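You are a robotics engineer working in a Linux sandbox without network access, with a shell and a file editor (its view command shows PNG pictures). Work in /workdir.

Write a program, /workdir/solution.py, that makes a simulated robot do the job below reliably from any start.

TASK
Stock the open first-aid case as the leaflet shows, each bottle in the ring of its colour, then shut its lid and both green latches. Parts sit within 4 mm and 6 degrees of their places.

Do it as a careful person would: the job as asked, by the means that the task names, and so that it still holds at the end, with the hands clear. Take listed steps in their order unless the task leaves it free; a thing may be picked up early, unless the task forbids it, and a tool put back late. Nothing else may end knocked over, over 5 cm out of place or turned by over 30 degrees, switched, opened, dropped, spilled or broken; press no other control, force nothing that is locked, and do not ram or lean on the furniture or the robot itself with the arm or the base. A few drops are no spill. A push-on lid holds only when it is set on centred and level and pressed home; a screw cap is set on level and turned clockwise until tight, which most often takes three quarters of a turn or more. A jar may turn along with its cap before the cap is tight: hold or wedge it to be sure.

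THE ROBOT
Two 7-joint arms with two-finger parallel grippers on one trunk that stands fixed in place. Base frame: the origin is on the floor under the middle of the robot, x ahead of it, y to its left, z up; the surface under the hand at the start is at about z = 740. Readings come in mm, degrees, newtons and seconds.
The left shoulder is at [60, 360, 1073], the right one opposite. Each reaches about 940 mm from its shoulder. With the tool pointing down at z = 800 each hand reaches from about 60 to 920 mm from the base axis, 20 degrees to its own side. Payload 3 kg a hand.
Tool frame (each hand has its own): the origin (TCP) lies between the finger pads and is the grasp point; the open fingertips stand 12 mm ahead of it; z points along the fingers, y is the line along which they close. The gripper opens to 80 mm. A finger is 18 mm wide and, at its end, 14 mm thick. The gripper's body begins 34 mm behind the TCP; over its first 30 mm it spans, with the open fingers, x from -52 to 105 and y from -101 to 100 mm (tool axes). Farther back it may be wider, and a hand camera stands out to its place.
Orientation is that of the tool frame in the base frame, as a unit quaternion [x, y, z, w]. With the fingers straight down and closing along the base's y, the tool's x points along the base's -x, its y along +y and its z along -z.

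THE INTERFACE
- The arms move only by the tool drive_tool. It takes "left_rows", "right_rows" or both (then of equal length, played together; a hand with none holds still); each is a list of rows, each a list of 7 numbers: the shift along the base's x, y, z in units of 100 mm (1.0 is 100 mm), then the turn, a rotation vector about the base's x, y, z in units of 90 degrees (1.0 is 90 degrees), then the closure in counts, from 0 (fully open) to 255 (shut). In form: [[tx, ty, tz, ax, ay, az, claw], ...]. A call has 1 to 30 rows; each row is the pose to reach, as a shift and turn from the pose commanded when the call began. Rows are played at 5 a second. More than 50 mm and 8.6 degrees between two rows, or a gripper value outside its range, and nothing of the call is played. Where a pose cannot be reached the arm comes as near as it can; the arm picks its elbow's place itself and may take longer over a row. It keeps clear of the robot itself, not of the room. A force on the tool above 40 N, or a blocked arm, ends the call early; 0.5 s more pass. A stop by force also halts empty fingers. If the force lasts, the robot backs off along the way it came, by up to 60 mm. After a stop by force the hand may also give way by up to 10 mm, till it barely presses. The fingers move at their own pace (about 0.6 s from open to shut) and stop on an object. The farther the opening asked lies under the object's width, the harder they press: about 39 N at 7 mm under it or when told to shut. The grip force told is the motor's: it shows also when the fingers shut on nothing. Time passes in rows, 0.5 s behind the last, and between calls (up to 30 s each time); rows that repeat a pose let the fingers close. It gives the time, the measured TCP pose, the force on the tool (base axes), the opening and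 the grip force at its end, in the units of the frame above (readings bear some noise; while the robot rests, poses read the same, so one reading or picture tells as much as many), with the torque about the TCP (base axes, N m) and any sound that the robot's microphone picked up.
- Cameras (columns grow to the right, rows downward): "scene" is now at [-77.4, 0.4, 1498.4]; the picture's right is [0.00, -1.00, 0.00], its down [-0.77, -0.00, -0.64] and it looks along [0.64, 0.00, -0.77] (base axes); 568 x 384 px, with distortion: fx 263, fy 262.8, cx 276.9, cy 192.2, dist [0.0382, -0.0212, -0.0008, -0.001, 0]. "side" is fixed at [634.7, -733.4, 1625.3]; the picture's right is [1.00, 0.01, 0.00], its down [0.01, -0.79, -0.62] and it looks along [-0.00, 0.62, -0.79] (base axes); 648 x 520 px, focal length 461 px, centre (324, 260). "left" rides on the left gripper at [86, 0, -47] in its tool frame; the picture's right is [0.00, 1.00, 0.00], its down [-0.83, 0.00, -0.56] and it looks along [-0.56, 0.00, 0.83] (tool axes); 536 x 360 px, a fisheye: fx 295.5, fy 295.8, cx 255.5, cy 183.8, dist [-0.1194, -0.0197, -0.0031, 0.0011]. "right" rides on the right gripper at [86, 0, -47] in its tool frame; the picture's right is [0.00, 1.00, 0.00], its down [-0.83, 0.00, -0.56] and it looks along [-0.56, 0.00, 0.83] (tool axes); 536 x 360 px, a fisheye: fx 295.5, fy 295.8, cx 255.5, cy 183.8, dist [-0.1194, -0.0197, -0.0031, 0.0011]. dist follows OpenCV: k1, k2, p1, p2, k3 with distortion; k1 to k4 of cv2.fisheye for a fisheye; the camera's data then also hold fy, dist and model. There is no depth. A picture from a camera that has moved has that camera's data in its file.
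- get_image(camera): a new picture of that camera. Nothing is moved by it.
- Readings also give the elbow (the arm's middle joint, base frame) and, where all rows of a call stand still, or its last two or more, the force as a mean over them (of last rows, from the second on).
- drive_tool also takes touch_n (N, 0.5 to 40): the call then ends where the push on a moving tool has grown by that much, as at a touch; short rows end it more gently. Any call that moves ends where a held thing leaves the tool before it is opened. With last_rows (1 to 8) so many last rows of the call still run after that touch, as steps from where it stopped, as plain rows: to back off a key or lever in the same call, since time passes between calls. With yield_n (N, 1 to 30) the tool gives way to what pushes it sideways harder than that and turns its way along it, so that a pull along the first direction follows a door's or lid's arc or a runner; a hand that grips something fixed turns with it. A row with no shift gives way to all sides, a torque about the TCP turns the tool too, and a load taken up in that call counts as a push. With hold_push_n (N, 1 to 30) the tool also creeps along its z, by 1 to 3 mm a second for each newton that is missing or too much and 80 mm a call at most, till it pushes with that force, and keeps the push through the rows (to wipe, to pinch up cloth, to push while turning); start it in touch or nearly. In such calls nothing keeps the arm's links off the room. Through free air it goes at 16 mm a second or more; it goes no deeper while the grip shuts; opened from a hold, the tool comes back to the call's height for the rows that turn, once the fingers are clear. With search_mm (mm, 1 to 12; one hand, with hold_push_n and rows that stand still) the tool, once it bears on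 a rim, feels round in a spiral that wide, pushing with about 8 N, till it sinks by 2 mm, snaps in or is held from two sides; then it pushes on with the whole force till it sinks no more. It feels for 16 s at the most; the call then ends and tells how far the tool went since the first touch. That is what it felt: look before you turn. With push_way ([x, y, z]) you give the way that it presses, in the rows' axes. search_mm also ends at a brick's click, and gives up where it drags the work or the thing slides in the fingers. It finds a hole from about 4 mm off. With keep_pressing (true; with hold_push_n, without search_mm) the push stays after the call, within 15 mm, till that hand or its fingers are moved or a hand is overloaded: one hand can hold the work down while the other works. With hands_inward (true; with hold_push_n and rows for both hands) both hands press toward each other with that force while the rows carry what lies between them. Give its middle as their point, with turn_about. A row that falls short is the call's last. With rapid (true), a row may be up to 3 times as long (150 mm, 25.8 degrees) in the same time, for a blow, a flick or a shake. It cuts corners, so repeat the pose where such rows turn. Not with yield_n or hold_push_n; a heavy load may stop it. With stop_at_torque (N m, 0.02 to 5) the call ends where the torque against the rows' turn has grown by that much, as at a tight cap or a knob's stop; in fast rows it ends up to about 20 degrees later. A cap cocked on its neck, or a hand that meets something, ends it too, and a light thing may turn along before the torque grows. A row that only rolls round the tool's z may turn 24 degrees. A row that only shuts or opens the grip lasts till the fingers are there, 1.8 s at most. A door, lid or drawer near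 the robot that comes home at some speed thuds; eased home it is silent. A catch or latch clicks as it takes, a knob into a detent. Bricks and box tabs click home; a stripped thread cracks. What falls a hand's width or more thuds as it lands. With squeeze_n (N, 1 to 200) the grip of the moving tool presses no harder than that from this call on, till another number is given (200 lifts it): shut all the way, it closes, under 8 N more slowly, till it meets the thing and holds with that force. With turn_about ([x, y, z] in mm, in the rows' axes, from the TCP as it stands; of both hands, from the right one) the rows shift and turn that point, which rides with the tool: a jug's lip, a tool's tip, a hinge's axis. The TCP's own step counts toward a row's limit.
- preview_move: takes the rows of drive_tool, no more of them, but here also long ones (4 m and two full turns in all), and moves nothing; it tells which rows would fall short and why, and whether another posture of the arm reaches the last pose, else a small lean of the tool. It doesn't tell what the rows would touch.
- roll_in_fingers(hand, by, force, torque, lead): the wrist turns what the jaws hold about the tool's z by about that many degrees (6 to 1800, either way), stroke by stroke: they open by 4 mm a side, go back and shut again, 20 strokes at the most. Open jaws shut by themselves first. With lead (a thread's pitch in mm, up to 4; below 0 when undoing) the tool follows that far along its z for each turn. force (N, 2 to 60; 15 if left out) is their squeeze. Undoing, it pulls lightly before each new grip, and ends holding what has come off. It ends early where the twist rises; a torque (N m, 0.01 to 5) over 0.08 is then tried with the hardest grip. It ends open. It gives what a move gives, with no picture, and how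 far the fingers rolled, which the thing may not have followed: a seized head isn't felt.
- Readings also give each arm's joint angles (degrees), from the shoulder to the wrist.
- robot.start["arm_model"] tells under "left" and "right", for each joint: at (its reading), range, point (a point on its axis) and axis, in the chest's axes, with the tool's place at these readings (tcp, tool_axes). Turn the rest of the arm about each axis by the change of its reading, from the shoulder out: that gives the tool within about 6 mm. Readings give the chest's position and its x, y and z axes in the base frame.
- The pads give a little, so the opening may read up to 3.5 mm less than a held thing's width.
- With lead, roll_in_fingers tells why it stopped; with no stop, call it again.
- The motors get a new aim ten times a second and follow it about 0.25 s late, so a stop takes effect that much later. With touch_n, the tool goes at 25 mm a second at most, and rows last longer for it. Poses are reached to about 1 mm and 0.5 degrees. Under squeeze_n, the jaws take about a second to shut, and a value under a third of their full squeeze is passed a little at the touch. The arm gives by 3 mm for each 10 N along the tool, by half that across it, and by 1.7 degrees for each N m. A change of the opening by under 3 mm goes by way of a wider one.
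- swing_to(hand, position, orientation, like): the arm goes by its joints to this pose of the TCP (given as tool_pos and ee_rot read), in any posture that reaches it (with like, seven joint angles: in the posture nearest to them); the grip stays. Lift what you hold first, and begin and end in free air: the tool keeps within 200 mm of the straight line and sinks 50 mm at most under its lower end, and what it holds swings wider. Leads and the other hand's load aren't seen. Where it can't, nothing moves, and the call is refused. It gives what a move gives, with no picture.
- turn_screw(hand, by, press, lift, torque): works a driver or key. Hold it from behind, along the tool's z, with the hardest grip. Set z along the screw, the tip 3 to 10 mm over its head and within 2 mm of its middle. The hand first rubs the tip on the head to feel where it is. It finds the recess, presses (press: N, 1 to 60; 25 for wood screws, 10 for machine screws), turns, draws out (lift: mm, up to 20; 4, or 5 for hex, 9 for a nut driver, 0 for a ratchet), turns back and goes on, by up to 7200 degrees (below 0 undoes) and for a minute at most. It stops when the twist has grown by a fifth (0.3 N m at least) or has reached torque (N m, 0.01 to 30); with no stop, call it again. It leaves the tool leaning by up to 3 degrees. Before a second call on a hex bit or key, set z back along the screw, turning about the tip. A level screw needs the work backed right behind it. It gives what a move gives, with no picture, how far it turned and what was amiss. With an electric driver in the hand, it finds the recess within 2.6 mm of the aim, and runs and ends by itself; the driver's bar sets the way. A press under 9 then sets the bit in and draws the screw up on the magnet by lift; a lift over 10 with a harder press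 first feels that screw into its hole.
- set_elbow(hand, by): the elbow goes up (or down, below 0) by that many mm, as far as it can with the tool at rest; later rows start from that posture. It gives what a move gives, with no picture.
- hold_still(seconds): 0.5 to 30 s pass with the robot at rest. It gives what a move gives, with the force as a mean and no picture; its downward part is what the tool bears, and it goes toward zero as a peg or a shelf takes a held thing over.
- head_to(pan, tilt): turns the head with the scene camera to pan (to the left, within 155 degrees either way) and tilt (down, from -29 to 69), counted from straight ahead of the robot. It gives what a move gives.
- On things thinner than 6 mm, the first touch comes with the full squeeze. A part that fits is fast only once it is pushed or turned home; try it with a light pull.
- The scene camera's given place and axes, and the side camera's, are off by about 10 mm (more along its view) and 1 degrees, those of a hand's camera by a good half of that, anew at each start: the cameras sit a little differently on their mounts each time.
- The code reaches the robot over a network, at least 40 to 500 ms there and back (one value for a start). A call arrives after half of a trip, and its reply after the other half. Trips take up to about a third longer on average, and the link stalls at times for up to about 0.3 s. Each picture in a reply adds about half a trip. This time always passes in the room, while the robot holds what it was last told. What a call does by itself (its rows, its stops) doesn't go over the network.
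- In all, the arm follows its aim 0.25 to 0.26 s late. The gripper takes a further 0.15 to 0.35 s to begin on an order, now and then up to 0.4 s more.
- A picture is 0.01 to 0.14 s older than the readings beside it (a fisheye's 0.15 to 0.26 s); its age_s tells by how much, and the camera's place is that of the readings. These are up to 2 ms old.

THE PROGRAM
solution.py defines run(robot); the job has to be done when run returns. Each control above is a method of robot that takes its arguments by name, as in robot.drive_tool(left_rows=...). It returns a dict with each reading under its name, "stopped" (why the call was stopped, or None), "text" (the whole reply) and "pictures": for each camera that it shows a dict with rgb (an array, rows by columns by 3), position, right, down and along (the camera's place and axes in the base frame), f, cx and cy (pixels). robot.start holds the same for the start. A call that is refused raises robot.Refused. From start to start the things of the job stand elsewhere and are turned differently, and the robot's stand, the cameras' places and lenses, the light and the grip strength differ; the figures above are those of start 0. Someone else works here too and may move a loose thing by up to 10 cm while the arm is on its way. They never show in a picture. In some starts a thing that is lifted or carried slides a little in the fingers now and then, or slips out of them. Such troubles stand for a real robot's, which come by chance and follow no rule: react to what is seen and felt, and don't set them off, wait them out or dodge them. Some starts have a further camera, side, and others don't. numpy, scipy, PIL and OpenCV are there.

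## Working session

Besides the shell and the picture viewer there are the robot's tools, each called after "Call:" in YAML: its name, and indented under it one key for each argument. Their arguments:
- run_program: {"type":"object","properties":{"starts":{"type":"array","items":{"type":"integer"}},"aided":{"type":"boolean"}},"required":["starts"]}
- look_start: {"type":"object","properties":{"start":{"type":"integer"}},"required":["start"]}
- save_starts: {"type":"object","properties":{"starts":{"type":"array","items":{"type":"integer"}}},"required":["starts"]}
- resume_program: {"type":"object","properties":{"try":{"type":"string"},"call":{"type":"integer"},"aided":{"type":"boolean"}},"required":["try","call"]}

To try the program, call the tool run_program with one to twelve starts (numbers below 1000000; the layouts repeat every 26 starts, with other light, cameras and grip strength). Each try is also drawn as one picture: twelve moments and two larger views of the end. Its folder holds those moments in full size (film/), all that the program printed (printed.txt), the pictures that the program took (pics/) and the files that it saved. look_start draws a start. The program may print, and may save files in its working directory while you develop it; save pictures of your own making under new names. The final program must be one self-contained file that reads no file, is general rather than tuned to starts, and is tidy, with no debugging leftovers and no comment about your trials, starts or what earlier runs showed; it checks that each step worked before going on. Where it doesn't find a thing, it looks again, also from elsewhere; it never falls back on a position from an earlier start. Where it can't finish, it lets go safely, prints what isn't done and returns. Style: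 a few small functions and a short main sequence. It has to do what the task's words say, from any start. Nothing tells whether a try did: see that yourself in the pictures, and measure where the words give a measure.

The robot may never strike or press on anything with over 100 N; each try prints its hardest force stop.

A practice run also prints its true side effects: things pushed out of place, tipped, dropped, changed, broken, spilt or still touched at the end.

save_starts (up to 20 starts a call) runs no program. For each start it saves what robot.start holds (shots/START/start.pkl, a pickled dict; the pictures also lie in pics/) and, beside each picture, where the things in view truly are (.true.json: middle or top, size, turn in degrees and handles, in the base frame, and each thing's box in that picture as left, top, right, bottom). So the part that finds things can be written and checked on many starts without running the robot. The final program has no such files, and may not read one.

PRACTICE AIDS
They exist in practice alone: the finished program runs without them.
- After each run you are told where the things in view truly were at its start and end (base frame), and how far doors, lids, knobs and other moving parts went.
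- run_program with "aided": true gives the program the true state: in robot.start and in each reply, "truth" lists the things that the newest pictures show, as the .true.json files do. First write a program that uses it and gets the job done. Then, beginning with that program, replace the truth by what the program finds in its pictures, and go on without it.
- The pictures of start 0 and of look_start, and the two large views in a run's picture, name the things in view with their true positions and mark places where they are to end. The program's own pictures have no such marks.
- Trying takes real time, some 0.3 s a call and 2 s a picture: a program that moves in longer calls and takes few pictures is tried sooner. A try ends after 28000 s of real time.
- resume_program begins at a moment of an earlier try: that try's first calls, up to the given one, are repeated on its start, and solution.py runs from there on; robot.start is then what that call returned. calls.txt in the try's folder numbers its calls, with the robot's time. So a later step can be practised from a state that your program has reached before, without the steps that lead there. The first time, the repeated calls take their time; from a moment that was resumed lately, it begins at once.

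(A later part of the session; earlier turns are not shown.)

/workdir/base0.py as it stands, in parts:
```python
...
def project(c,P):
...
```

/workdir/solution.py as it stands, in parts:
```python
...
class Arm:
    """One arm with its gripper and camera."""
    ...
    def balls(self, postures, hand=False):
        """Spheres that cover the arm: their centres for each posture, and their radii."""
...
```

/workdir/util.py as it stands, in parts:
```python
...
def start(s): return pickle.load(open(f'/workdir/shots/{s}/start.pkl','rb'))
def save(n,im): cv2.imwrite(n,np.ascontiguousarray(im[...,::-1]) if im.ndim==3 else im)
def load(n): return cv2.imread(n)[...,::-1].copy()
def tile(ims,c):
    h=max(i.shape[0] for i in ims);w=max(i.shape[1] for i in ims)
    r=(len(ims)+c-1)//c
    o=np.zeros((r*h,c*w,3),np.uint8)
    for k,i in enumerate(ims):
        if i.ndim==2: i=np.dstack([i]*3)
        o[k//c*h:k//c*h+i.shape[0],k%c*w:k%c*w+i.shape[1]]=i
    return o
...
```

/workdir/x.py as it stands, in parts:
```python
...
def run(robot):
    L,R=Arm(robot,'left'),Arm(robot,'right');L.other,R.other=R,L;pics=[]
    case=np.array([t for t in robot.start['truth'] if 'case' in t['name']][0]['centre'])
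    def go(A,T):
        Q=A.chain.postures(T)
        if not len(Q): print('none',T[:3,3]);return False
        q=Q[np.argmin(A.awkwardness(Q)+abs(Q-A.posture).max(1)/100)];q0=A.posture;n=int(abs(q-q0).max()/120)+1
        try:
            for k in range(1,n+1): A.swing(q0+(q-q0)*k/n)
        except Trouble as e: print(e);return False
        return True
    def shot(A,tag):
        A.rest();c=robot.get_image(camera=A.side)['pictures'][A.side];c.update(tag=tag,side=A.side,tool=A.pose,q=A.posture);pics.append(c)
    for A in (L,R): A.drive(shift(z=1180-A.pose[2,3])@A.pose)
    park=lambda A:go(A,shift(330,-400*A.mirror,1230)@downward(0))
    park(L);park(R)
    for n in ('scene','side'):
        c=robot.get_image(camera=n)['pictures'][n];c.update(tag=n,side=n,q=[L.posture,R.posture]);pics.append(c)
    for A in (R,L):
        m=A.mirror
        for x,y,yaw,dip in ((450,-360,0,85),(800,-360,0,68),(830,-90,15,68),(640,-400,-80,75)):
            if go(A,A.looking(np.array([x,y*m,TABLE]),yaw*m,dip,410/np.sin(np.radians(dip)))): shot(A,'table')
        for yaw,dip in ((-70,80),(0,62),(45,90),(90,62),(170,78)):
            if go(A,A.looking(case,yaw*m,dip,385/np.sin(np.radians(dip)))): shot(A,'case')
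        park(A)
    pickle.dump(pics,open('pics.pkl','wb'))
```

```bash
cd /workdir; cat > t.py <<'E'
from geo import *
import solution as S,glob
P=pickle.load(open(sorted(glob.glob('runs/*start0/pics.pkl'))[-1],'rb'))
class Rb: start=start(0)
for c in P[:2]:
    im=c['rgb'].copy()
    for s,q in zip(('left','right'),c['q']):
        C,r=S.Arm(Rb,s).balls(q,True)
        for p,rr in zip(C[0],r):
            z=(p-c['position'])@c['along']
            if z>250: cv2.circle(im,tuple(project(c,p).astype(int)),int(rr*c['f']/z),(255,0,0),1)
    c['rgb']=cv2.resize(im,None,fx=360/im.shape[0],fy=360/im.shape[0])[::-1,::-1]
save('v/a.png',cv2.resize(tile([lab(c,i) for i,c in enumerate(P)],4),None,fx=.9,fy=.9,interpolation=cv2.INTER_AREA))
E
python3 t.py
```

```text
(no output)
```

View /workdir/v/a.png

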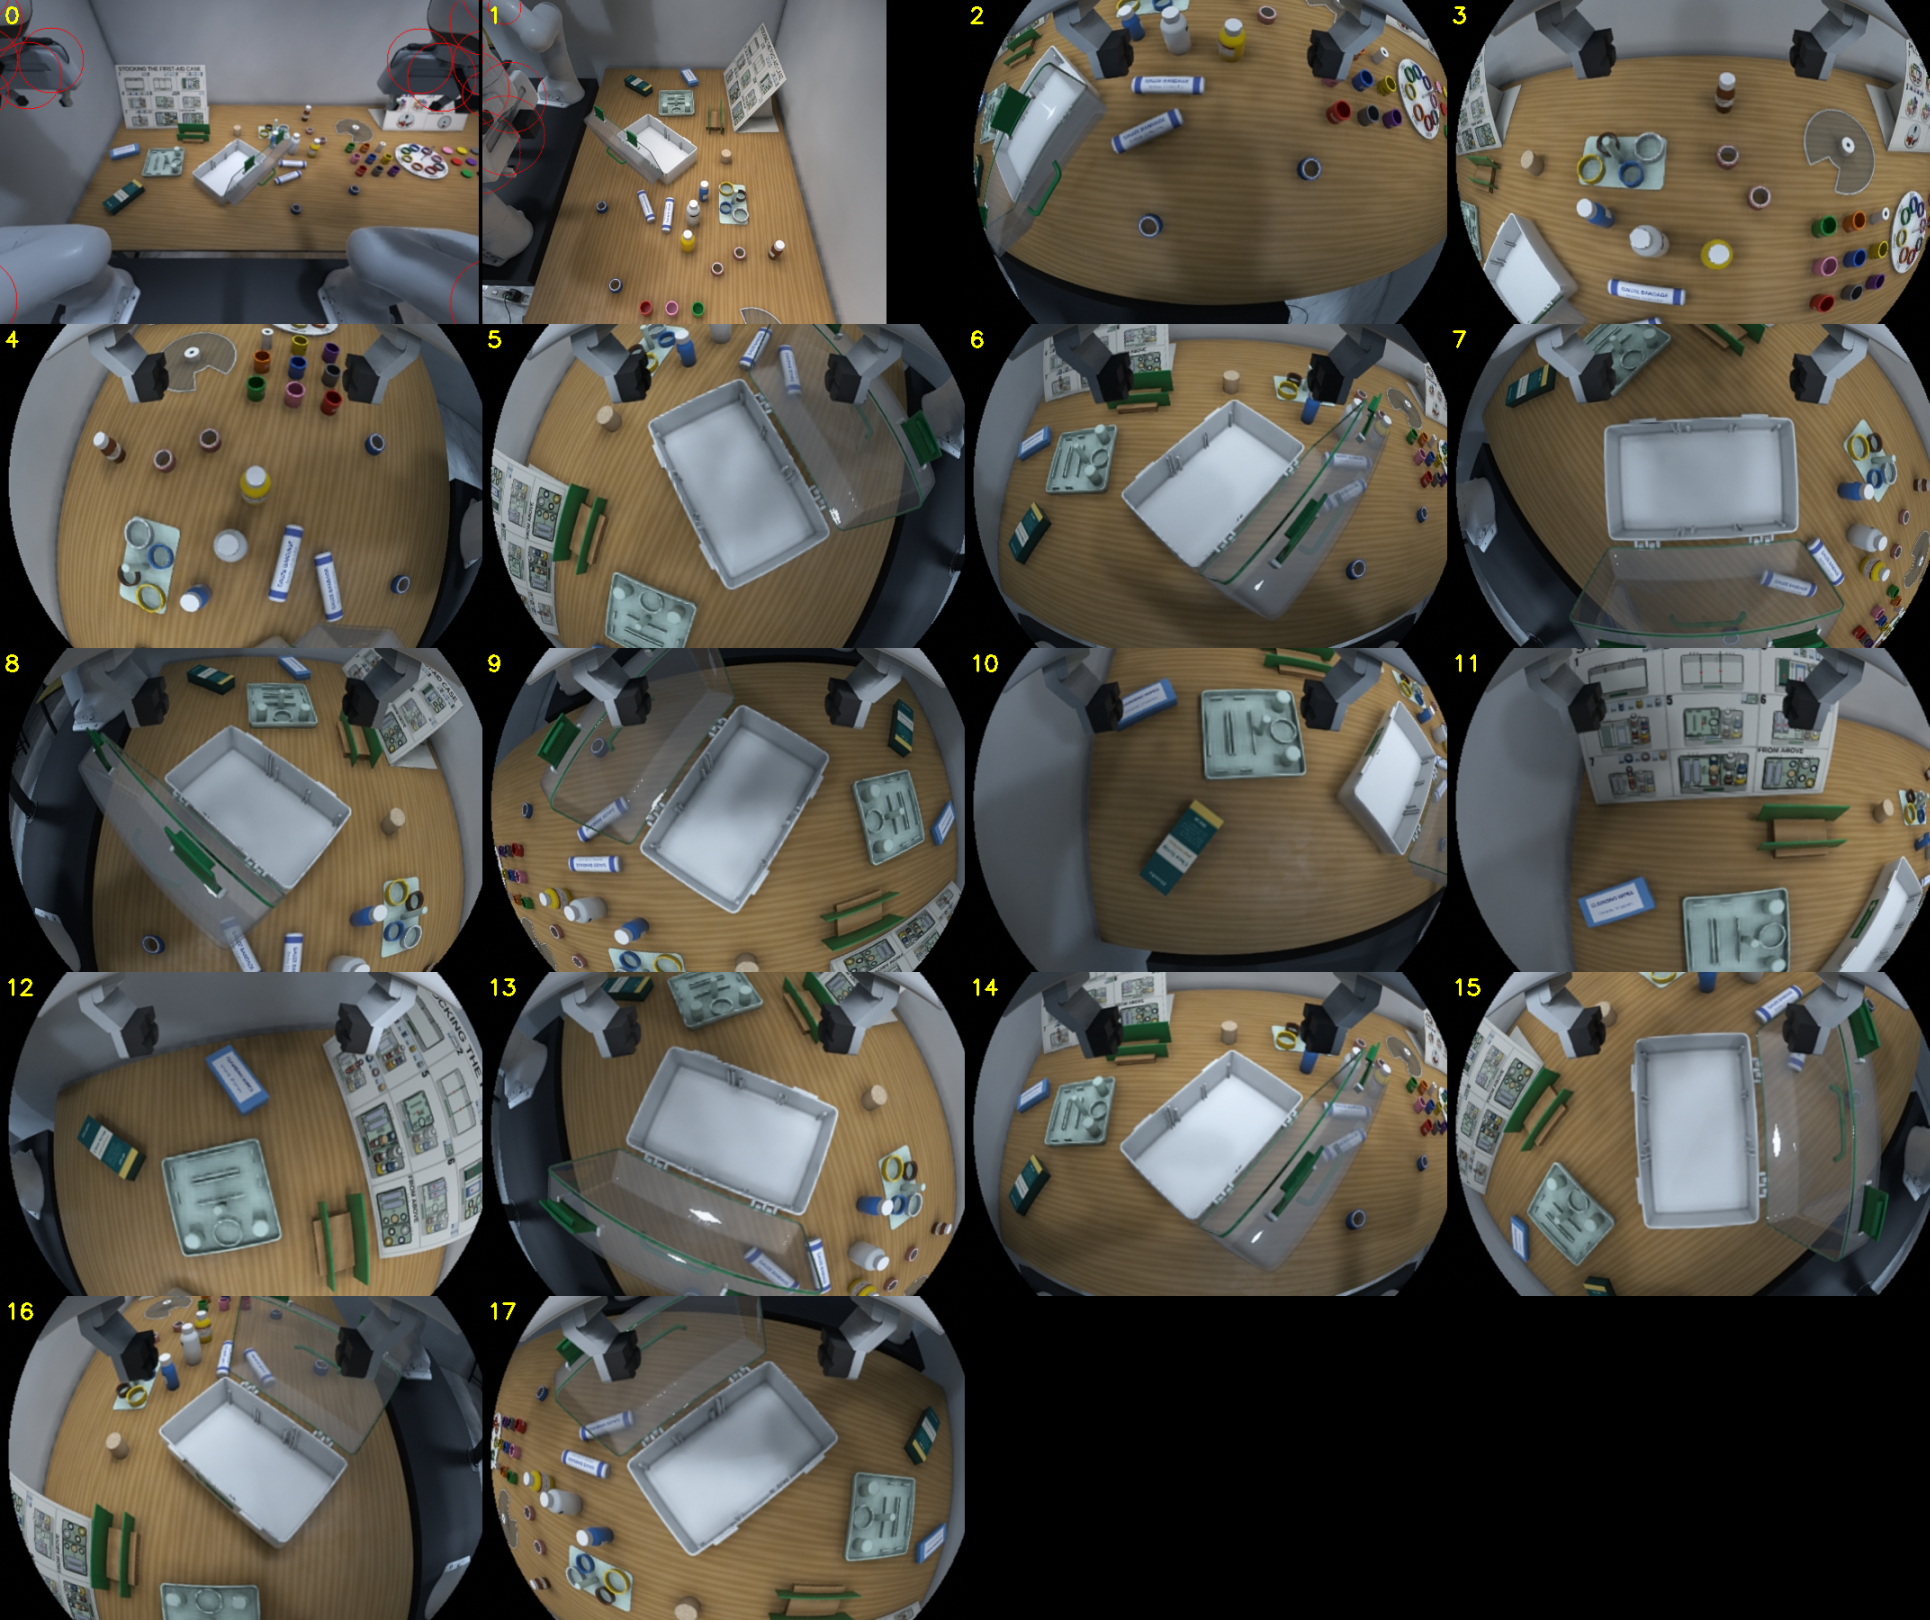

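```bash
cd /workdir; sed -i 's/(830,-90,15,68)/(830,-70,20,57)/; s/for n in (.scene.,.side.)/for n in ("scene",)/' x.py; cat src/a_geometry.py src/c_kin.py src/d_arm.py x.py > solution.py; cp x.py survey_x.py
```

```text
(no output)
```

Call:
run_program:
  starts: [1,2,3,4,5,6,7,8,9,10,11,12]
  aided: true

```text
start 1: the program ran to its end; ended at 85 s after 61 calls; force stops 0; side effects: none; picture: runs/009_start1/film.png
truly, at the start (base frame, mm): first-aid case middle [397.0, -54.0, 780.0], turned 39.0 degrees; low divider middle [725.0, 216.0, 767.0], turned -113.0 degrees; tall divider middle [771.0, 196.0, 780.0], turned -113.0 degrees; chest syrup carton middle [566.0, 400.0, 760.0], turned -48.0 degrees; blue wipes pack middle [757.0, 421.0, 754.0], turned -155.0 degrees; spirit bottle middle [589.0, -485.0, 798.0], turned -5.0 degrees; lotion bottle middle [808.0, -380.0, 789.0], turned -135.0 degrees; saline bottle middle [653.0, -472.0, 788.0], turned -24.0 degrees; iodine bottle middle [951.0, -351.0, 784.0], turned -142.0 degrees; bottle carrier middle [861.0, -40.0, 784.0], turned -25.0 degrees; sleeved gauze bandage middle [505.0, -306.0, 754.0], turned 167.0 degrees; sleeved gauze bandage middle [595.0, -326.0, 754.0], turned 176.0 degrees; pink strapping roll middle [658.0, -361.0, 752.0], turned -124.0 degrees; pink strapping roll middle [505.0, -413.0, 752.0], turned 23.0 degrees; blue strapping roll middle [361.0, -264.0, 752.0], turned 59.0 degrees; blue strapping roll middle [341.0, -395.0, 752.0], turned 1.0 degrees
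truly, at the end (base frame, mm): first-aid case middle [397.0, -54.0, 780.0], turned 39.0 degrees; low divider middle [725.0, 216.0, 767.0], turned -113.0 degrees; tall divider middle [771.0, 196.0, 780.0], turned -113.0 degrees; chest syrup carton middle [566.0, 400.0, 760.0], turned -48.0 degrees; blue wipes pack middle [757.0, 421.0, 754.0], turned -155.0 degrees; spirit bottle middle [589.0, -485.0, 798.0], turned -5.0 degrees; lotion bottle middle [808.0, -380.0, 789.0], turned -135.0 degrees; saline bottle middle [653.0, -472.0, 788.0], turned -24.0 degrees; iodine bottle middle [951.0, -351.0, 784.0], turned -142.0 degrees; bottle carrier middle [861.0, -40.0, 784.0], turned -25.0 degrees; sleeved gauze bandage middle [505.0, -306.0, 754.0], turned 167.0 degrees; sleeved gauze bandage middle [595.0, -326.0, 754.0], turned 176.0 degrees; pink strapping roll middle [658.0, -361.0, 752.0], turned -124.0 degrees; pink strapping roll middle [505.0, -413.0, 752.0], turned 23.0 degrees; blue strapping roll middle [361.0, -264.0, 752.0], turned 59.0 degrees; blue strapping roll middle [341.0, -395.0, 752.0], turned 1.0 degrees

start 2: the program ran to its end; ended at 98 s after 58 calls; force stops 0; side effects: none; picture: runs/009_start2/film.png
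truly, at the start (base frame, mm): first-aid case middle [527.0, 71.0, 780.0], turned 172.0 degrees; low divider middle [811.0, 395.0, 767.0], turned -97.0 degrees; tall divider middle [861.0, 388.0, 780.0], turned -97.0 degrees; chest syrup carton middle [669.0, 571.0, 760.0], turned -127.0 degrees; blue wipes pack middle [822.0, 568.0, 754.0], turned 148.0 degrees; spirit bottle middle [742.0, -251.0, 798.0], turned -44.0 degrees; lotion bottle middle [754.0, -162.0, 789.0], turned -12.0 degrees; saline bottle middle [704.0, -396.0, 788.0], turned 117.0 degrees; iodine bottle middle [895.0, -353.0, 784.0], turned -173.0 degrees; bottle carrier middle [885.0, 39.0, 784.0], turned 179.0 degrees; sleeved gauze bandage middle [620.0, -152.0, 754.0], turned 179.0 degrees; sleeved gauze bandage middle [671.0, -145.0, 754.0], turned -180.0 degrees; pink strapping roll middle [657.0, -266.0, 752.0], turned 90.0 degrees; pink strapping roll middle [662.0, -334.0, 752.0], turned 158.0 degrees; blue strapping roll middle [422.0, -263.0, 752.0], turned 46.0 degrees; blue strapping roll middle [777.0, 70.0, 752.0], turned 33.0 degrees
truly, at the end (base frame, mm): first-aid case middle [527.0, 71.0, 780.0], turned 172.0 degrees; low divider middle [811.0, 395.0, 767.0], turned -97.0 degrees; tall divider middle [861.0, 388.0, 780.0], turned -97.0 degrees; chest syrup carton middle [669.0, 571.0, 760.0], turned -127.0 degrees; blue wipes pack middle [822.0, 568.0, 754.0], turned 148.0 degrees; spirit bottle middle [742.0, -251.0, 798.0], turned -44.0 degrees; lotion bottle middle [754.0, -162.0, 789.0], turned -12.0 degrees; saline bottle middle [704.0, -396.0, 788.0], turned 117.0 degrees; iodine bottle middle [895.0, -353.0, 784.0], turned -173.0 degrees; bottle carrier middle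 [885.0, 39.0, 784.0], turned 179.0 degrees; sleeved gauze bandage middle [620.0, -152.0, 754.0], turned 179.0 degrees; sleeved gauze bandage middle [671.0, -145.0, 754.0], turned -180.0 degrees; pink strapping roll middle [657.0, -266.0, 752.0], turned 90.0 degrees; pink strapping roll middle [662.0, -334.0, 752.0], turned 158.0 degrees; blue strapping roll middle [422.0, -263.0, 752.0], turned 46.0 degrees; blue strapping roll middle [777.0, 70.0, 752.0], turned 33.0 degrees
none [ 558.35161455  102.35161455 1077.69368318]

start 3: the program ran to its end; ended at 82 s after 61 calls; force stops 0; side effects: none; picture: runs/009_start3/film.png
truly, at the start (base frame, mm): first-aid case middle [444.0, -5.0, 780.0], turned -138.0 degrees; low divider middle [705.0, 235.0, 767.0], turned -122.0 degrees; tall divider middle [747.0, 208.0, 780.0], turned -122.0 degrees; chest syrup carton middle [558.0, 455.0, 760.0], turned -146.0 degrees; blue wipes pack middle [735.0, 489.0, 754.0], turned -78.0 degrees; spirit bottle middle [725.0, -300.0, 798.0], turned 123.0 degrees; lotion bottle middle [633.0, -402.0, 789.0], turned 108.0 degrees; saline bottle middle [845.0, -323.0, 788.0], turned 144.0 degrees; iodine bottle middle [526.0, -476.0, 784.0], turned -52.0 degrees; bottle carrier middle [871.0, -132.0, 784.0], turned 47.0 degrees; sleeved gauze bandage middle [506.0, -245.0, 754.0], turned -180.0 degrees; sleeved gauze bandage middle [657.0, -194.0, 754.0], turned 179.0 degrees; pink strapping roll middle [404.0, -363.0, 752.0], turned -87.0 degrees; pink strapping roll middle [575.0, -281.0, 752.0], turned -174.0 degrees; blue strapping roll middle [860.0, -460.0, 752.0], turned 49.0 degrees; blue strapping roll middle [737.0, -68.0, 752.0], turned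 166.0 degrees
truly, at the end (base frame, mm): first-aid case middle [444.0, -5.0, 780.0], turned -138.0 degrees; low divider middle [705.0, 235.0, 767.0], turned -122.0 degrees; tall divider middle [747.0, 208.0, 780.0], turned -122.0 degrees; chest syrup carton middle [558.0, 455.0, 760.0], turned -146.0 degrees; blue wipes pack middle [735.0, 489.0, 754.0], turned -78.0 degrees; spirit bottle middle [725.0, -300.0, 798.0], turned 123.0 degrees; lotion bottle middle [633.0, -402.0, 789.0], turned 108.0 degrees; saline bottle middle [845.0, -323.0, 788.0], turned 144.0 degrees; iodine bottle middle [526.0, -476.0, 784.0], turned -52.0 degrees; bottle carrier middle [871.0, -132.0, 784.0], turned 47.0 degrees; sleeved gauze bandage middle [506.0, -245.0, 754.0], turned -180.0 degrees; sleeved gauze bandage middle [657.0, -194.0, 754.0], turned 179.0 degrees; pink strapping roll middle [404.0, -363.0, 752.0], turned -87.0 degrees; pink strapping roll middle [575.0, -281.0, 752.0], turned -174.0 degrees; blue strapping roll middle [860.0, -460.0, 752.0], turned 49.0 degrees; blue strapping roll middle [737.0, -68.0, 752.0], turned 166.0 degrees

start 4: the program ran to its end; ended at 69 s after 55 calls; force stops 0; side effects: none; picture: runs/009_start4/film.png
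truly, at the start (base frame, mm): first-aid case middle [629.0, 44.0, 780.0], turned 84.0 degrees; low divider middle [703.0, 298.0, 767.0], turned -81.0 degrees; tall divider middle [752.0, 306.0, 780.0], turned -81.0 degrees; chest syrup carton middle [630.0, 566.0, 760.0], turned 102.0 degrees; blue wipes pack middle [727.0, 443.0, 754.0], turned 108.0 degrees; spirit bottle middle [883.0, -384.0, 798.0], turned 156.0 degrees; lotion bottle middle [711.0, -332.0, 789.0], turned 4.0 degrees; saline bottle middle [875.0, -306.0, 788.0], turned -58.0 degrees; iodine bottle middle [807.0, -306.0, 784.0], turned -46.0 degrees; bottle carrier middle [887.0, -97.0, 784.0], turned 15.0 degrees; sleeved gauze bandage middle [499.0, -186.0, 754.0], turned 174.0 degrees; sleeved gauze bandage middle [591.0, -189.0, 754.0], turned -179.0 degrees; pink strapping roll middle [769.0, -150.0, 752.0], turned 134.0 degrees; pink strapping roll middle [632.0, -396.0, 752.0], turned -172.0 degrees; blue strapping roll middle [547.0, -350.0, 752.0], turned -150.0 degrees; blue strapping roll middle [738.0, -253.0, 752.0], turned 162.0 degrees
truly, at the end (base frame, mm): first-aid case middle [629.0, 44.0, 780.0], turned 84.0 degrees; low divider middle [703.0, 298.0, 767.0], turned -81.0 degrees; tall divider middle [752.0, 306.0, 780.0], turned -81.0 degrees; chest syrup carton middle [630.0, 566.0, 760.0], turned 102.0 degrees; blue wipes pack middle [727.0, 443.0, 754.0], turned 108.0 degrees; spirit bottle middle [883.0, -384.0, 798.0], turned 156.0 degrees; lotion bottle middle [711.0, -332.0, 789.0], turned 4.0 degrees; saline bottle middle [875.0, -306.0, 788.0], turned -58.0 degrees; iodine bottle middle [807.0, -306.0, 784.0], turned -46.0 degrees; bottle carrier middle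 [887.0, -97.0, 784.0], turned 15.0 degrees; sleeved gauze bandage middle [499.0, -186.0, 754.0], turned 174.0 degrees; sleeved gauze bandage middle [591.0, -189.0, 754.0], turned -179.0 degrees; pink strapping roll middle [769.0, -150.0, 752.0], turned 134.0 degrees; pink strapping roll middle [632.0, -396.0, 752.0], turned -172.0 degrees; blue strapping roll middle [547.0, -350.0, 752.0], turned -150.0 degrees; blue strapping roll middle [738.0, -253.0, 752.0], turned 162.0 degrees
none [ 660.35161455   75.35161455 1077.69368318]
none [ 660.35161455   12.64838545 1077.69368318]

start 5: the program ran to its end; ended at 69 s after 58 calls; force stops 0; side effects: none; picture: runs/009_start5/film.png
truly, at the start (base frame, mm): first-aid case middle [554.0, -73.0, 780.0], turned 4.0 degrees; low divider middle [716.0, 201.0, 767.0], turned -113.0 degrees; tall divider middle [762.0, 181.0, 780.0], turned -113.0 degrees; chest syrup carton middle [602.0, 422.0, 760.0], turned -7.0 degrees; blue wipes pack middle [728.0, 408.0, 754.0], turned 132.0 degrees; spirit bottle middle [531.0, -472.0, 798.0], turned 96.0 degrees; lotion bottle middle [725.0, -531.0, 789.0], turned 24.0 degrees; saline bottle middle [858.0, -224.0, 788.0], turned 3.0 degrees; iodine bottle middle [941.0, -283.0, 784.0], turned -1.0 degrees; bottle carrier middle [829.0, -90.0, 784.0], turned -24.0 degrees; sleeved gauze bandage middle [399.0, -260.0, 754.0], turned 146.0 degrees; sleeved gauze bandage middle [563.0, -289.0, 754.0], turned -173.0 degrees; pink strapping roll middle [312.0, -289.0, 752.0], turned -151.0 degrees; pink strapping roll middle [426.0, -363.0, 752.0], turned -10.0 degrees; blue strapping roll middle [422.0, -520.0, 752.0], turned -142.0 degrees; blue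 strapping roll middle [612.0, -481.0, 752.0], turned -147.0 degrees
truly, at the end (base frame, mm): first-aid case middle [554.0, -73.0, 780.0], turned 4.0 degrees; low divider middle [716.0, 201.0, 767.0], turned -113.0 degrees; tall divider middle [762.0, 181.0, 780.0], turned -113.0 degrees; chest syrup carton middle [602.0, 422.0, 760.0], turned -7.0 degrees; blue wipes pack middle [728.0, 408.0, 754.0], turned 132.0 degrees; spirit bottle middle [531.0, -472.0, 798.0], turned 96.0 degrees; lotion bottle middle [725.0, -531.0, 789.0], turned 24.0 degrees; saline bottle middle [858.0, -224.0, 788.0], turned 3.0 degrees; iodine bottle middle [941.0, -283.0, 784.0], turned -1.0 degrees; bottle carrier middle [829.0, -90.0, 784.0], turned -24.0 degrees; sleeved gauze bandage middle [399.0, -260.0, 754.0], turned 146.0 degrees; sleeved gauze bandage middle [563.0, -289.0, 754.0], turned -173.0 degrees; pink strapping roll middle [312.0, -289.0, 752.0], turned -151.0 degrees; pink strapping roll middle [426.0, -363.0, 752.0], turned -10.0 degrees; blue strapping roll middle [422.0, -520.0, 752.0], turned -142.0 degrees; blue strapping roll middle [612.0, -481.0, 752.0], turned -147.0 degrees
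none [ 585.35161455 -104.35161455 1077.69368318]

start 6: the program ran to its end; ended at 75 s after 61 calls; force stops 0; side effects: none; picture: runs/009_start6/film.png
truly, at the start (base frame, mm): first-aid case middle [478.0, -48.0, 780.0], turned 172.0 degrees; low divider middle [725.0, 296.0, 767.0], turned -101.0 degrees; tall divider middle [774.0, 286.0, 780.0], turned -101.0 degrees; chest syrup carton middle [498.0, 418.0, 760.0], turned -100.0 degrees; blue wipes pack middle [681.0, 485.0, 754.0], turned -39.0 degrees; spirit bottle middle [797.0, -383.0, 798.0], turned -88.0 degrees; lotion bottle middle [743.0, -273.0, 789.0], turned -85.0 degrees; saline bottle middle [899.0, -338.0, 788.0], turned -166.0 degrees; iodine bottle middle [697.0, -453.0, 784.0], turned 165.0 degrees; bottle carrier middle [785.0, -49.0, 784.0], turned 166.0 degrees; sleeved gauze bandage middle [494.0, -237.0, 754.0], turned 167.0 degrees; sleeved gauze bandage middle [616.0, -289.0, 754.0], turned 174.0 degrees; pink strapping roll middle [617.0, -418.0, 752.0], turned -158.0 degrees; pink strapping roll middle [418.0, -426.0, 752.0], turned -170.0 degrees; blue strapping roll middle [384.0, -198.0, 752.0], turned -157.0 degrees; blue strapping roll middle [396.0, -268.0, 752.0], turned -89.0 degrees
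truly, at the end (base frame, mm): first-aid case middle [478.0, -48.0, 780.0], turned 172.0 degrees; low divider middle [725.0, 296.0, 767.0], turned -101.0 degrees; tall divider middle [774.0, 286.0, 780.0], turned -101.0 degrees; chest syrup carton middle [498.0, 418.0, 760.0], turned -100.0 degrees; blue wipes pack middle [681.0, 485.0, 754.0], turned -39.0 degrees; spirit bottle middle [797.0, -383.0, 798.0], turned -88.0 degrees; lotion bottle middle [743.0, -273.0, 789.0], turned -85.0 degrees; saline bottle middle [899.0, -338.0, 788.0], turned -166.0 degrees; iodine bottle middle [697.0, -453.0, 784.0], turned 165.0 degrees; bottle carrier middle [785.0, -49.0, 784.0], turned 166.0 degrees; sleeved gauze bandage middle [494.0, -237.0, 754.0], turned 167.0 degrees; sleeved gauze bandage middle [616.0, -289.0, 754.0], turned 174.0 degrees; pink strapping roll middle [617.0, -418.0, 752.0], turned -158.0 degrees; pink strapping roll middle [418.0, -426.0, 752.0], turned -170.0 degrees; blue strapping roll middle [384.0, -198.0, 752.0], turned -157.0 degrees; blue strapping roll middle [396.0, -268.0, 752.0], turned -89.0 degrees

start 7: the program ran to its end; ended at 78 s after 61 calls; force stops 0; side effects: none; picture: runs/009_start7/film.png
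truly, at the start (base frame, mm): first-aid case middle [414.0, 41.0, 780.0], turned -179.0 degrees; low divider middle [753.0, 273.0, 767.0], turned -93.0 degrees; tall divider middle [803.0, 271.0, 780.0], turned -93.0 degrees; chest syrup carton middle [581.0, 481.0, 760.0], turned 110.0 degrees; blue wipes pack middle [783.0, 469.0, 754.0], turned 171.0 degrees; spirit bottle middle [450.0, -251.0, 798.0], turned 85.0 degrees; lotion bottle middle [897.0, -449.0, 789.0], turned 143.0 degrees; saline bottle middle [703.0, -501.0, 788.0], turned 82.0 degrees; iodine bottle middle [615.0, -413.0, 784.0], turned 132.0 degrees; bottle carrier middle [851.0, -23.0, 784.0], turned -176.0 degrees; sleeved gauze bandage middle [560.0, -167.0, 754.0], turned -177.0 degrees; sleeved gauze bandage middle [729.0, -267.0, 754.0], turned -156.0 degrees; pink strapping roll middle [768.0, -441.0, 752.0], turned 171.0 degrees; pink strapping roll middle [438.0, -436.0, 752.0], turned 72.0 degrees; blue strapping roll middle [567.0, -345.0, 752.0], turned 172.0 degrees; blue strapping roll middle [938.0, -341.0, 752.0], turned 141.0 degrees
truly, at the end (base frame, mm): first-aid case middle [414.0, 41.0, 780.0], turned -179.0 degrees; low divider middle [753.0, 273.0, 767.0], turned -93.0 degrees; tall divider middle [803.0, 271.0, 780.0], turned -93.0 degrees; chest syrup carton middle [581.0, 481.0, 760.0], turned 110.0 degrees; blue wipes pack middle [783.0, 469.0, 754.0], turned 171.0 degrees; spirit bottle middle [450.0, -251.0, 798.0], turned 85.0 degrees; lotion bottle middle [897.0, -449.0, 789.0], turned 143.0 degrees; saline bottle middle [703.0, -501.0, 788.0], turned 82.0 degrees; iodine bottle middle [615.0, -413.0, 784.0], turned 132.0 degrees; bottle carrier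 middle [851.0, -23.0, 784.0], turned -176.0 degrees; sleeved gauze bandage middle [560.0, -167.0, 754.0], turned -177.0 degrees; sleeved gauze bandage middle [729.0, -267.0, 754.0], turned -156.0 degrees; pink strapping roll middle [768.0, -441.0, 752.0], turned 171.0 degrees; pink strapping roll middle [438.0, -436.0, 752.0], turned 72.0 degrees; blue strapping roll middle [567.0, -345.0, 752.0], turned 172.0 degrees; blue strapping roll middle [938.0, -341.0, 752.0], turned 141.0 degrees

start 8: the program ran to its end; ended at 75 s after 59 calls; force stops 0; side effects: none; picture: runs/009_start8/film.png
truly, at the start (base frame, mm): first-aid case middle [467.0, 133.0, 780.0], turned 82.0 degrees; low divider middle [718.0, 321.0, 767.0], turned -114.0 degrees; tall divider middle [764.0, 301.0, 780.0], turned -114.0 degrees; chest syrup carton middle [584.0, 563.0, 760.0], turned 1.0 degrees; blue wipes pack middle [726.0, 528.0, 754.0], turned 100.0 degrees; spirit bottle middle [443.0, -342.0, 798.0], turned 34.0 degrees; lotion bottle middle [719.0, -256.0, 789.0], turned -25.0 degrees; saline bottle middle [768.0, -3.0, 788.0], turned 51.0 degrees; iodine bottle middle [862.0, -316.0, 784.0], turned -82.0 degrees; bottle carrier middle [768.0, -135.0, 784.0], turned -90.0 degrees; sleeved gauze bandage middle [628.0, -31.0, 754.0], turned -171.0 degrees; sleeved gauze bandage middle [494.0, -116.0, 754.0], turned 146.0 degrees; pink strapping roll middle [620.0, -145.0, 752.0], turned 44.0 degrees; pink strapping roll middle [527.0, -219.0, 752.0], turned -135.0 degrees; blue strapping roll middle [643.0, -266.0, 752.0], turned -44.0 degrees; blue strapping roll middle [267.0, -111.0, 752.0], turned -23.0 degrees
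truly, at the end (base frame, mm): first-aid case middle [467.0, 133.0, 780.0], turned 82.0 degrees; low divider middle [718.0, 321.0, 767.0], turned -114.0 degrees; tall divider middle [764.0, 301.0, 780.0], turned -114.0 degrees; chest syrup carton middle [584.0, 563.0, 760.0], turned 1.0 degrees; blue wipes pack middle [726.0, 528.0, 754.0], turned 100.0 degrees; spirit bottle middle [443.0, -342.0, 798.0], turned 34.0 degrees; lotion bottle middle [719.0, -256.0, 789.0], turned -25.0 degrees; saline bottle middle [768.0, -3.0, 788.0], turned 51.0 degrees; iodine bottle middle [862.0, -316.0, 784.0], turned -82.0 degrees; bottle carrier middle [768.0, -135.0, 784.0], turned -90.0 degrees; sleeved gauze bandage middle [628.0, -31.0, 754.0], turned -171.0 degrees; sleeved gauze bandage middle [494.0, -116.0, 754.0], turned 146.0 degrees; pink strapping roll middle [620.0, -145.0, 752.0], turned 44.0 degrees; pink strapping roll middle [527.0, -219.0, 752.0], turned -135.0 degrees; blue strapping roll middle [643.0, -266.0, 752.0], turned -44.0 degrees; blue strapping roll middle [267.0, -111.0, 752.0], turned -23.0 degrees
none [ 498.35161455  164.35161455 1077.69368318]

start 9: the program ran to its end; ended at 71 s after 55 calls; force stops 0; side effects: none; picture: runs/009_start9/film.png
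truly, at the start (base frame, mm): first-aid case middle [640.0, -7.0, 780.0], turned 178.0 degrees; low divider middle [786.0, 219.0, 767.0], turned -109.0 degrees; tall divider middle [833.0, 202.0, 780.0], turned -109.0 degrees; chest syrup carton middle [559.0, 464.0, 760.0], turned 17.0 degrees; blue wipes pack middle [767.0, 489.0, 754.0], turned 155.0 degrees; spirit bottle middle [504.0, -382.0, 798.0], turned -72.0 degrees; lotion bottle middle [824.0, -245.0, 789.0], turned 6.0 degrees; saline bottle middle [732.0, -305.0, 788.0], turned -25.0 degrees; iodine bottle middle [669.0, -436.0, 784.0], turned -50.0 degrees; bottle carrier middle [940.0, -174.0, 784.0], turned -159.0 degrees; sleeved gauze bandage middle [569.0, -213.0, 754.0], turned 177.0 degrees; sleeved gauze bandage middle [659.0, -234.0, 754.0], turned -170.0 degrees; pink strapping roll middle [741.0, -218.0, 752.0], turned -179.0 degrees; pink strapping roll middle [403.0, -411.0, 752.0], turned 99.0 degrees; blue strapping roll middle [454.0, -137.0, 752.0], turned -178.0 degrees; blue strapping roll middle [600.0, -490.0, 752.0], turned 133.0 degrees
truly, at the end (base frame, mm): first-aid case middle [640.0, -7.0, 780.0], turned 178.0 degrees; low divider middle [786.0, 219.0, 767.0], turned -109.0 degrees; tall divider middle [833.0, 202.0, 780.0], turned -109.0 degrees; chest syrup carton middle [559.0, 464.0, 760.0], turned 17.0 degrees; blue wipes pack middle [767.0, 489.0, 754.0], turned 155.0 degrees; spirit bottle middle [504.0, -382.0, 798.0], turned -72.0 degrees; lotion bottle middle [824.0, -245.0, 789.0], turned 6.0 degrees; saline bottle middle [732.0, -305.0, 788.0], turned -25.0 degrees; iodine bottle middle [669.0, -436.0, 784.0], turned -50.0 degrees; bottle carrier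 middle [940.0, -174.0, 784.0], turned -159.0 degrees; sleeved gauze bandage middle [569.0, -213.0, 754.0], turned 177.0 degrees; sleeved gauze bandage middle [659.0, -234.0, 754.0], turned -170.0 degrees; pink strapping roll middle [741.0, -218.0, 752.0], turned -179.0 degrees; pink strapping roll middle [403.0, -411.0, 752.0], turned 99.0 degrees; blue strapping roll middle [454.0, -137.0, 752.0], turned -178.0 degrees; blue strapping roll middle [600.0, -490.0, 752.0], turned 133.0 degrees
none [ 671.35161455   24.35161455 1077.69368318]
none [ 671.35161455  -38.35161455 1077.69368318]

start 10: the program ran to its end; ended at 69 s after 55 calls; force stops 0; side effects: none; picture: runs/009_start10/film.png
truly, at the start (base frame, mm): first-aid case middle [594.0, 27.0, 780.0], turned -3.0 degrees; low divider middle [763.0, 289.0, 767.0], turned -72.0 degrees; tall divider middle [810.0, 304.0, 780.0], turned -72.0 degrees; chest syrup carton middle [578.0, 459.0, 760.0], turned -129.0 degrees; blue wipes pack middle [746.0, 464.0, 754.0], turned -11.0 degrees; spirit bottle middle [462.0, -463.0, 798.0], turned 127.0 degrees; lotion bottle middle [748.0, -338.0, 789.0], turned 133.0 degrees; saline bottle middle [378.0, -238.0, 788.0], turned 96.0 degrees; iodine bottle middle [647.0, -351.0, 784.0], turned 13.0 degrees; bottle carrier middle [891.0, -141.0, 784.0], turned 72.0 degrees; sleeved gauze bandage middle [509.0, -242.0, 754.0], turned -168.0 degrees; sleeved gauze bandage middle [702.0, -217.0, 754.0], turned 149.0 degrees; pink strapping roll middle [485.0, -110.0, 752.0], turned -80.0 degrees; pink strapping roll middle [597.0, -480.0, 752.0], turned 157.0 degrees; blue strapping roll middle [594.0, -160.0, 752.0], turned 139.0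 degrees; blue strapping roll middle [515.0, -347.0, 752.0], turned 149.0 degrees
truly, at the end (base frame, mm): first-aid case middle [594.0, 27.0, 780.0], turned -3.0 degrees; low divider middle [763.0, 289.0, 767.0], turned -72.0 degrees; tall divider middle [810.0, 304.0, 780.0], turned -72.0 degrees; chest syrup carton middle [578.0, 459.0, 760.0], turned -129.0 degrees; blue wipes pack middle [746.0, 464.0, 754.0], turned -11.0 degrees; spirit bottle middle [462.0, -463.0, 798.0], turned 127.0 degrees; lotion bottle middle [748.0, -338.0, 789.0], turned 133.0 degrees; saline bottle middle [378.0, -238.0, 788.0], turned 96.0 degrees; iodine bottle middle [647.0, -351.0, 784.0], turned 13.0 degrees; bottle carrier middle [891.0, -141.0, 784.0], turned 72.0 degrees; sleeved gauze bandage middle [509.0, -242.0, 754.0], turned -168.0 degrees; sleeved gauze bandage middle [702.0, -217.0, 754.0], turned 149.0 degrees; pink strapping roll middle [485.0, -110.0, 752.0], turned -80.0 degrees; pink strapping roll middle [597.0, -480.0, 752.0], turned 157.0 degrees; blue strapping roll middle [594.0, -160.0, 752.0], turned 139.0 degrees; blue strapping roll middle [515.0, -347.0, 752.0], turned 149.0 degrees
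none [ 625.35161455   58.35161455 1077.69368318]
none [ 625.35161455   -4.35161455 1077.69368318]

start 11: the program ran to its end; ended at 73 s after 55 calls; force stops 0; side effects: none; picture: runs/009_start11/film.png
truly, at the start (base frame, mm): first-aid case middle [593.0, 45.0, 780.0], turned -100.0 degrees; low divider middle [694.0, 320.0, 767.0], turned -70.0 degrees; tall divider middle [741.0, 337.0, 780.0], turned -70.0 degrees; chest syrup carton middle [406.0, 477.0, 760.0], turned 1.0 degrees; blue wipes pack middle [688.0, 504.0, 754.0], turned -30.0 degrees; spirit bottle middle [624.0, -148.0, 798.0], turned -89.0 degrees; lotion bottle middle [580.0, -385.0, 789.0], turned -103.0 degrees; saline bottle middle [693.0, -212.0, 788.0], turned -86.0 degrees; iodine bottle middle [919.0, -225.0, 784.0], turned -33.0 degrees; bottle carrier middle [849.0, -106.0, 784.0], turned -72.0 degrees; sleeved gauze bandage middle [503.0, -225.0, 754.0], turned 164.0 degrees; sleeved gauze bandage middle [571.0, -195.0, 754.0], turned 180.0 degrees; pink strapping roll middle [355.0, -276.0, 752.0], turned -173.0 degrees; pink strapping roll middle [809.0, -326.0, 752.0], turned 139.0 degrees; blue strapping roll middle [740.0, -310.0, 752.0], turned -144.0 degrees; blue strapping roll middle [432.0, -94.0, 752.0], turned -53.0 degrees
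truly, at the end (base frame, mm): first-aid case middle [593.0, 45.0, 780.0], turned -100.0 degrees; low divider middle [694.0, 320.0, 767.0], turned -70.0 degrees; tall divider middle [741.0, 337.0, 780.0], turned -70.0 degrees; chest syrup carton middle [406.0, 477.0, 760.0], turned 1.0 degrees; blue wipes pack middle [688.0, 504.0, 754.0], turned -30.0 degrees; spirit bottle middle [624.0, -148.0, 798.0], turned -89.0 degrees; lotion bottle middle [580.0, -385.0, 789.0], turned -103.0 degrees; saline bottle middle [693.0, -212.0, 788.0], turned -86.0 degrees; iodine bottle middle [919.0, -225.0, 784.0], turned -33.0 degrees; bottle carrier middle [849.0, -106.0, 784.0], turned -72.0 degrees; sleeved gauze bandage middle [503.0, -225.0, 754.0], turned 164.0 degrees; sleeved gauze bandage middle [571.0, -195.0, 754.0], turned 180.0 degrees; pink strapping roll middle [355.0, -276.0, 752.0], turned -173.0 degrees; pink strapping roll middle [809.0, -326.0, 752.0], turned 139.0 degrees; blue strapping roll middle [740.0, -310.0, 752.0], turned -144.0 degrees; blue strapping roll middle [432.0, -94.0, 752.0], turned -53.0 degrees
none [ 624.35161455   76.35161455 1077.69368318]
none [ 624.35161455   13.64838545 1077.69368318]

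start 12: the program ran to its end; ended at 72 s after 62 calls; force stops 0; side effects: none; picture: runs/009_start12/film.png
truly, at the start (base frame, mm): first-aid case middle [400.0, -52.0, 780.0], turned 7.0 degrees; low divider middle [698.0, 100.0, 767.0], turned -102.0 degrees; tall divider middle [746.0, 90.0, 780.0], turned -102.0 degrees; chest syrup carton middle [484.0, 363.0, 760.0], turned -73.0 degrees; blue wipes pack middle [652.0, 442.0, 754.0], turned -100.0 degrees; spirit bottle middle [905.0, -405.0, 798.0], turned -159.0 degrees; lotion bottle middle [664.0, -430.0, 789.0], turned -168.0 degrees; saline bottle middle [580.0, -180.0, 788.0], turned 177.0 degrees; iodine bottle middle [761.0, -430.0, 784.0], turned 175.0 degrees; bottle carrier middle [770.0, -151.0, 784.0], turned 81.0 degrees; sleeved gauze bandage middle [437.0, -253.0, 754.0], turned -167.0 degrees; sleeved gauze bandage middle [503.0, -333.0, 754.0], turned 180.0 degrees; pink strapping roll middle [376.0, -429.0, 752.0], turned -94.0 degrees; pink strapping roll middle [610.0, -312.0, 752.0], turned -99.0 degrees; blue strapping roll middle [635.0, -40.0, 752.0], turned 169.0 degrees; blue strapping roll middle [673.0, -266.0, 752.0], turned 122.0 degrees
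truly, at the end (base frame, mm): first-aid case middle [400.0, -52.0, 780.0], turned 7.0 degrees; low divider middle [698.0, 100.0, 767.0], turned -102.0 degrees; tall divider middle [746.0, 90.0, 780.0], turned -102.0 degrees; chest syrup carton middle [484.0, 363.0, 760.0], turned -73.0 degrees; blue wipes pack middle [652.0, 442.0, 754.0], turned -100.0 degrees; spirit bottle middle [905.0, -405.0, 798.0], turned -159.0 degrees; lotion bottle middle [664.0, -430.0, 789.0], turned -168.0 degrees; saline bottle middle [580.0, -180.0, 788.0], turned 177.0 degrees; iodine bottle middle [761.0, -430.0, 784.0], turned 175.0 degrees; bottle carrier middle [770.0, -151.0, 784.0], turned 81.0 degrees; sleeved gauze bandage middle [437.0, -253.0, 754.0], turned -167.0 degrees; sleeved gauze bandage middle [503.0, -333.0, 754.0], turned 180.0 degrees; pink strapping roll middle [376.0, -429.0, 752.0], turned -94.0 degrees; pink strapping roll middle [610.0, -312.0, 752.0], turned -99.0 degrees; blue strapping roll middle [635.0, -40.0, 752.0], turned 169.0 degrees; blue strapping roll middle [673.0, -266.0, 752.0], turned 122.0 degrees
```

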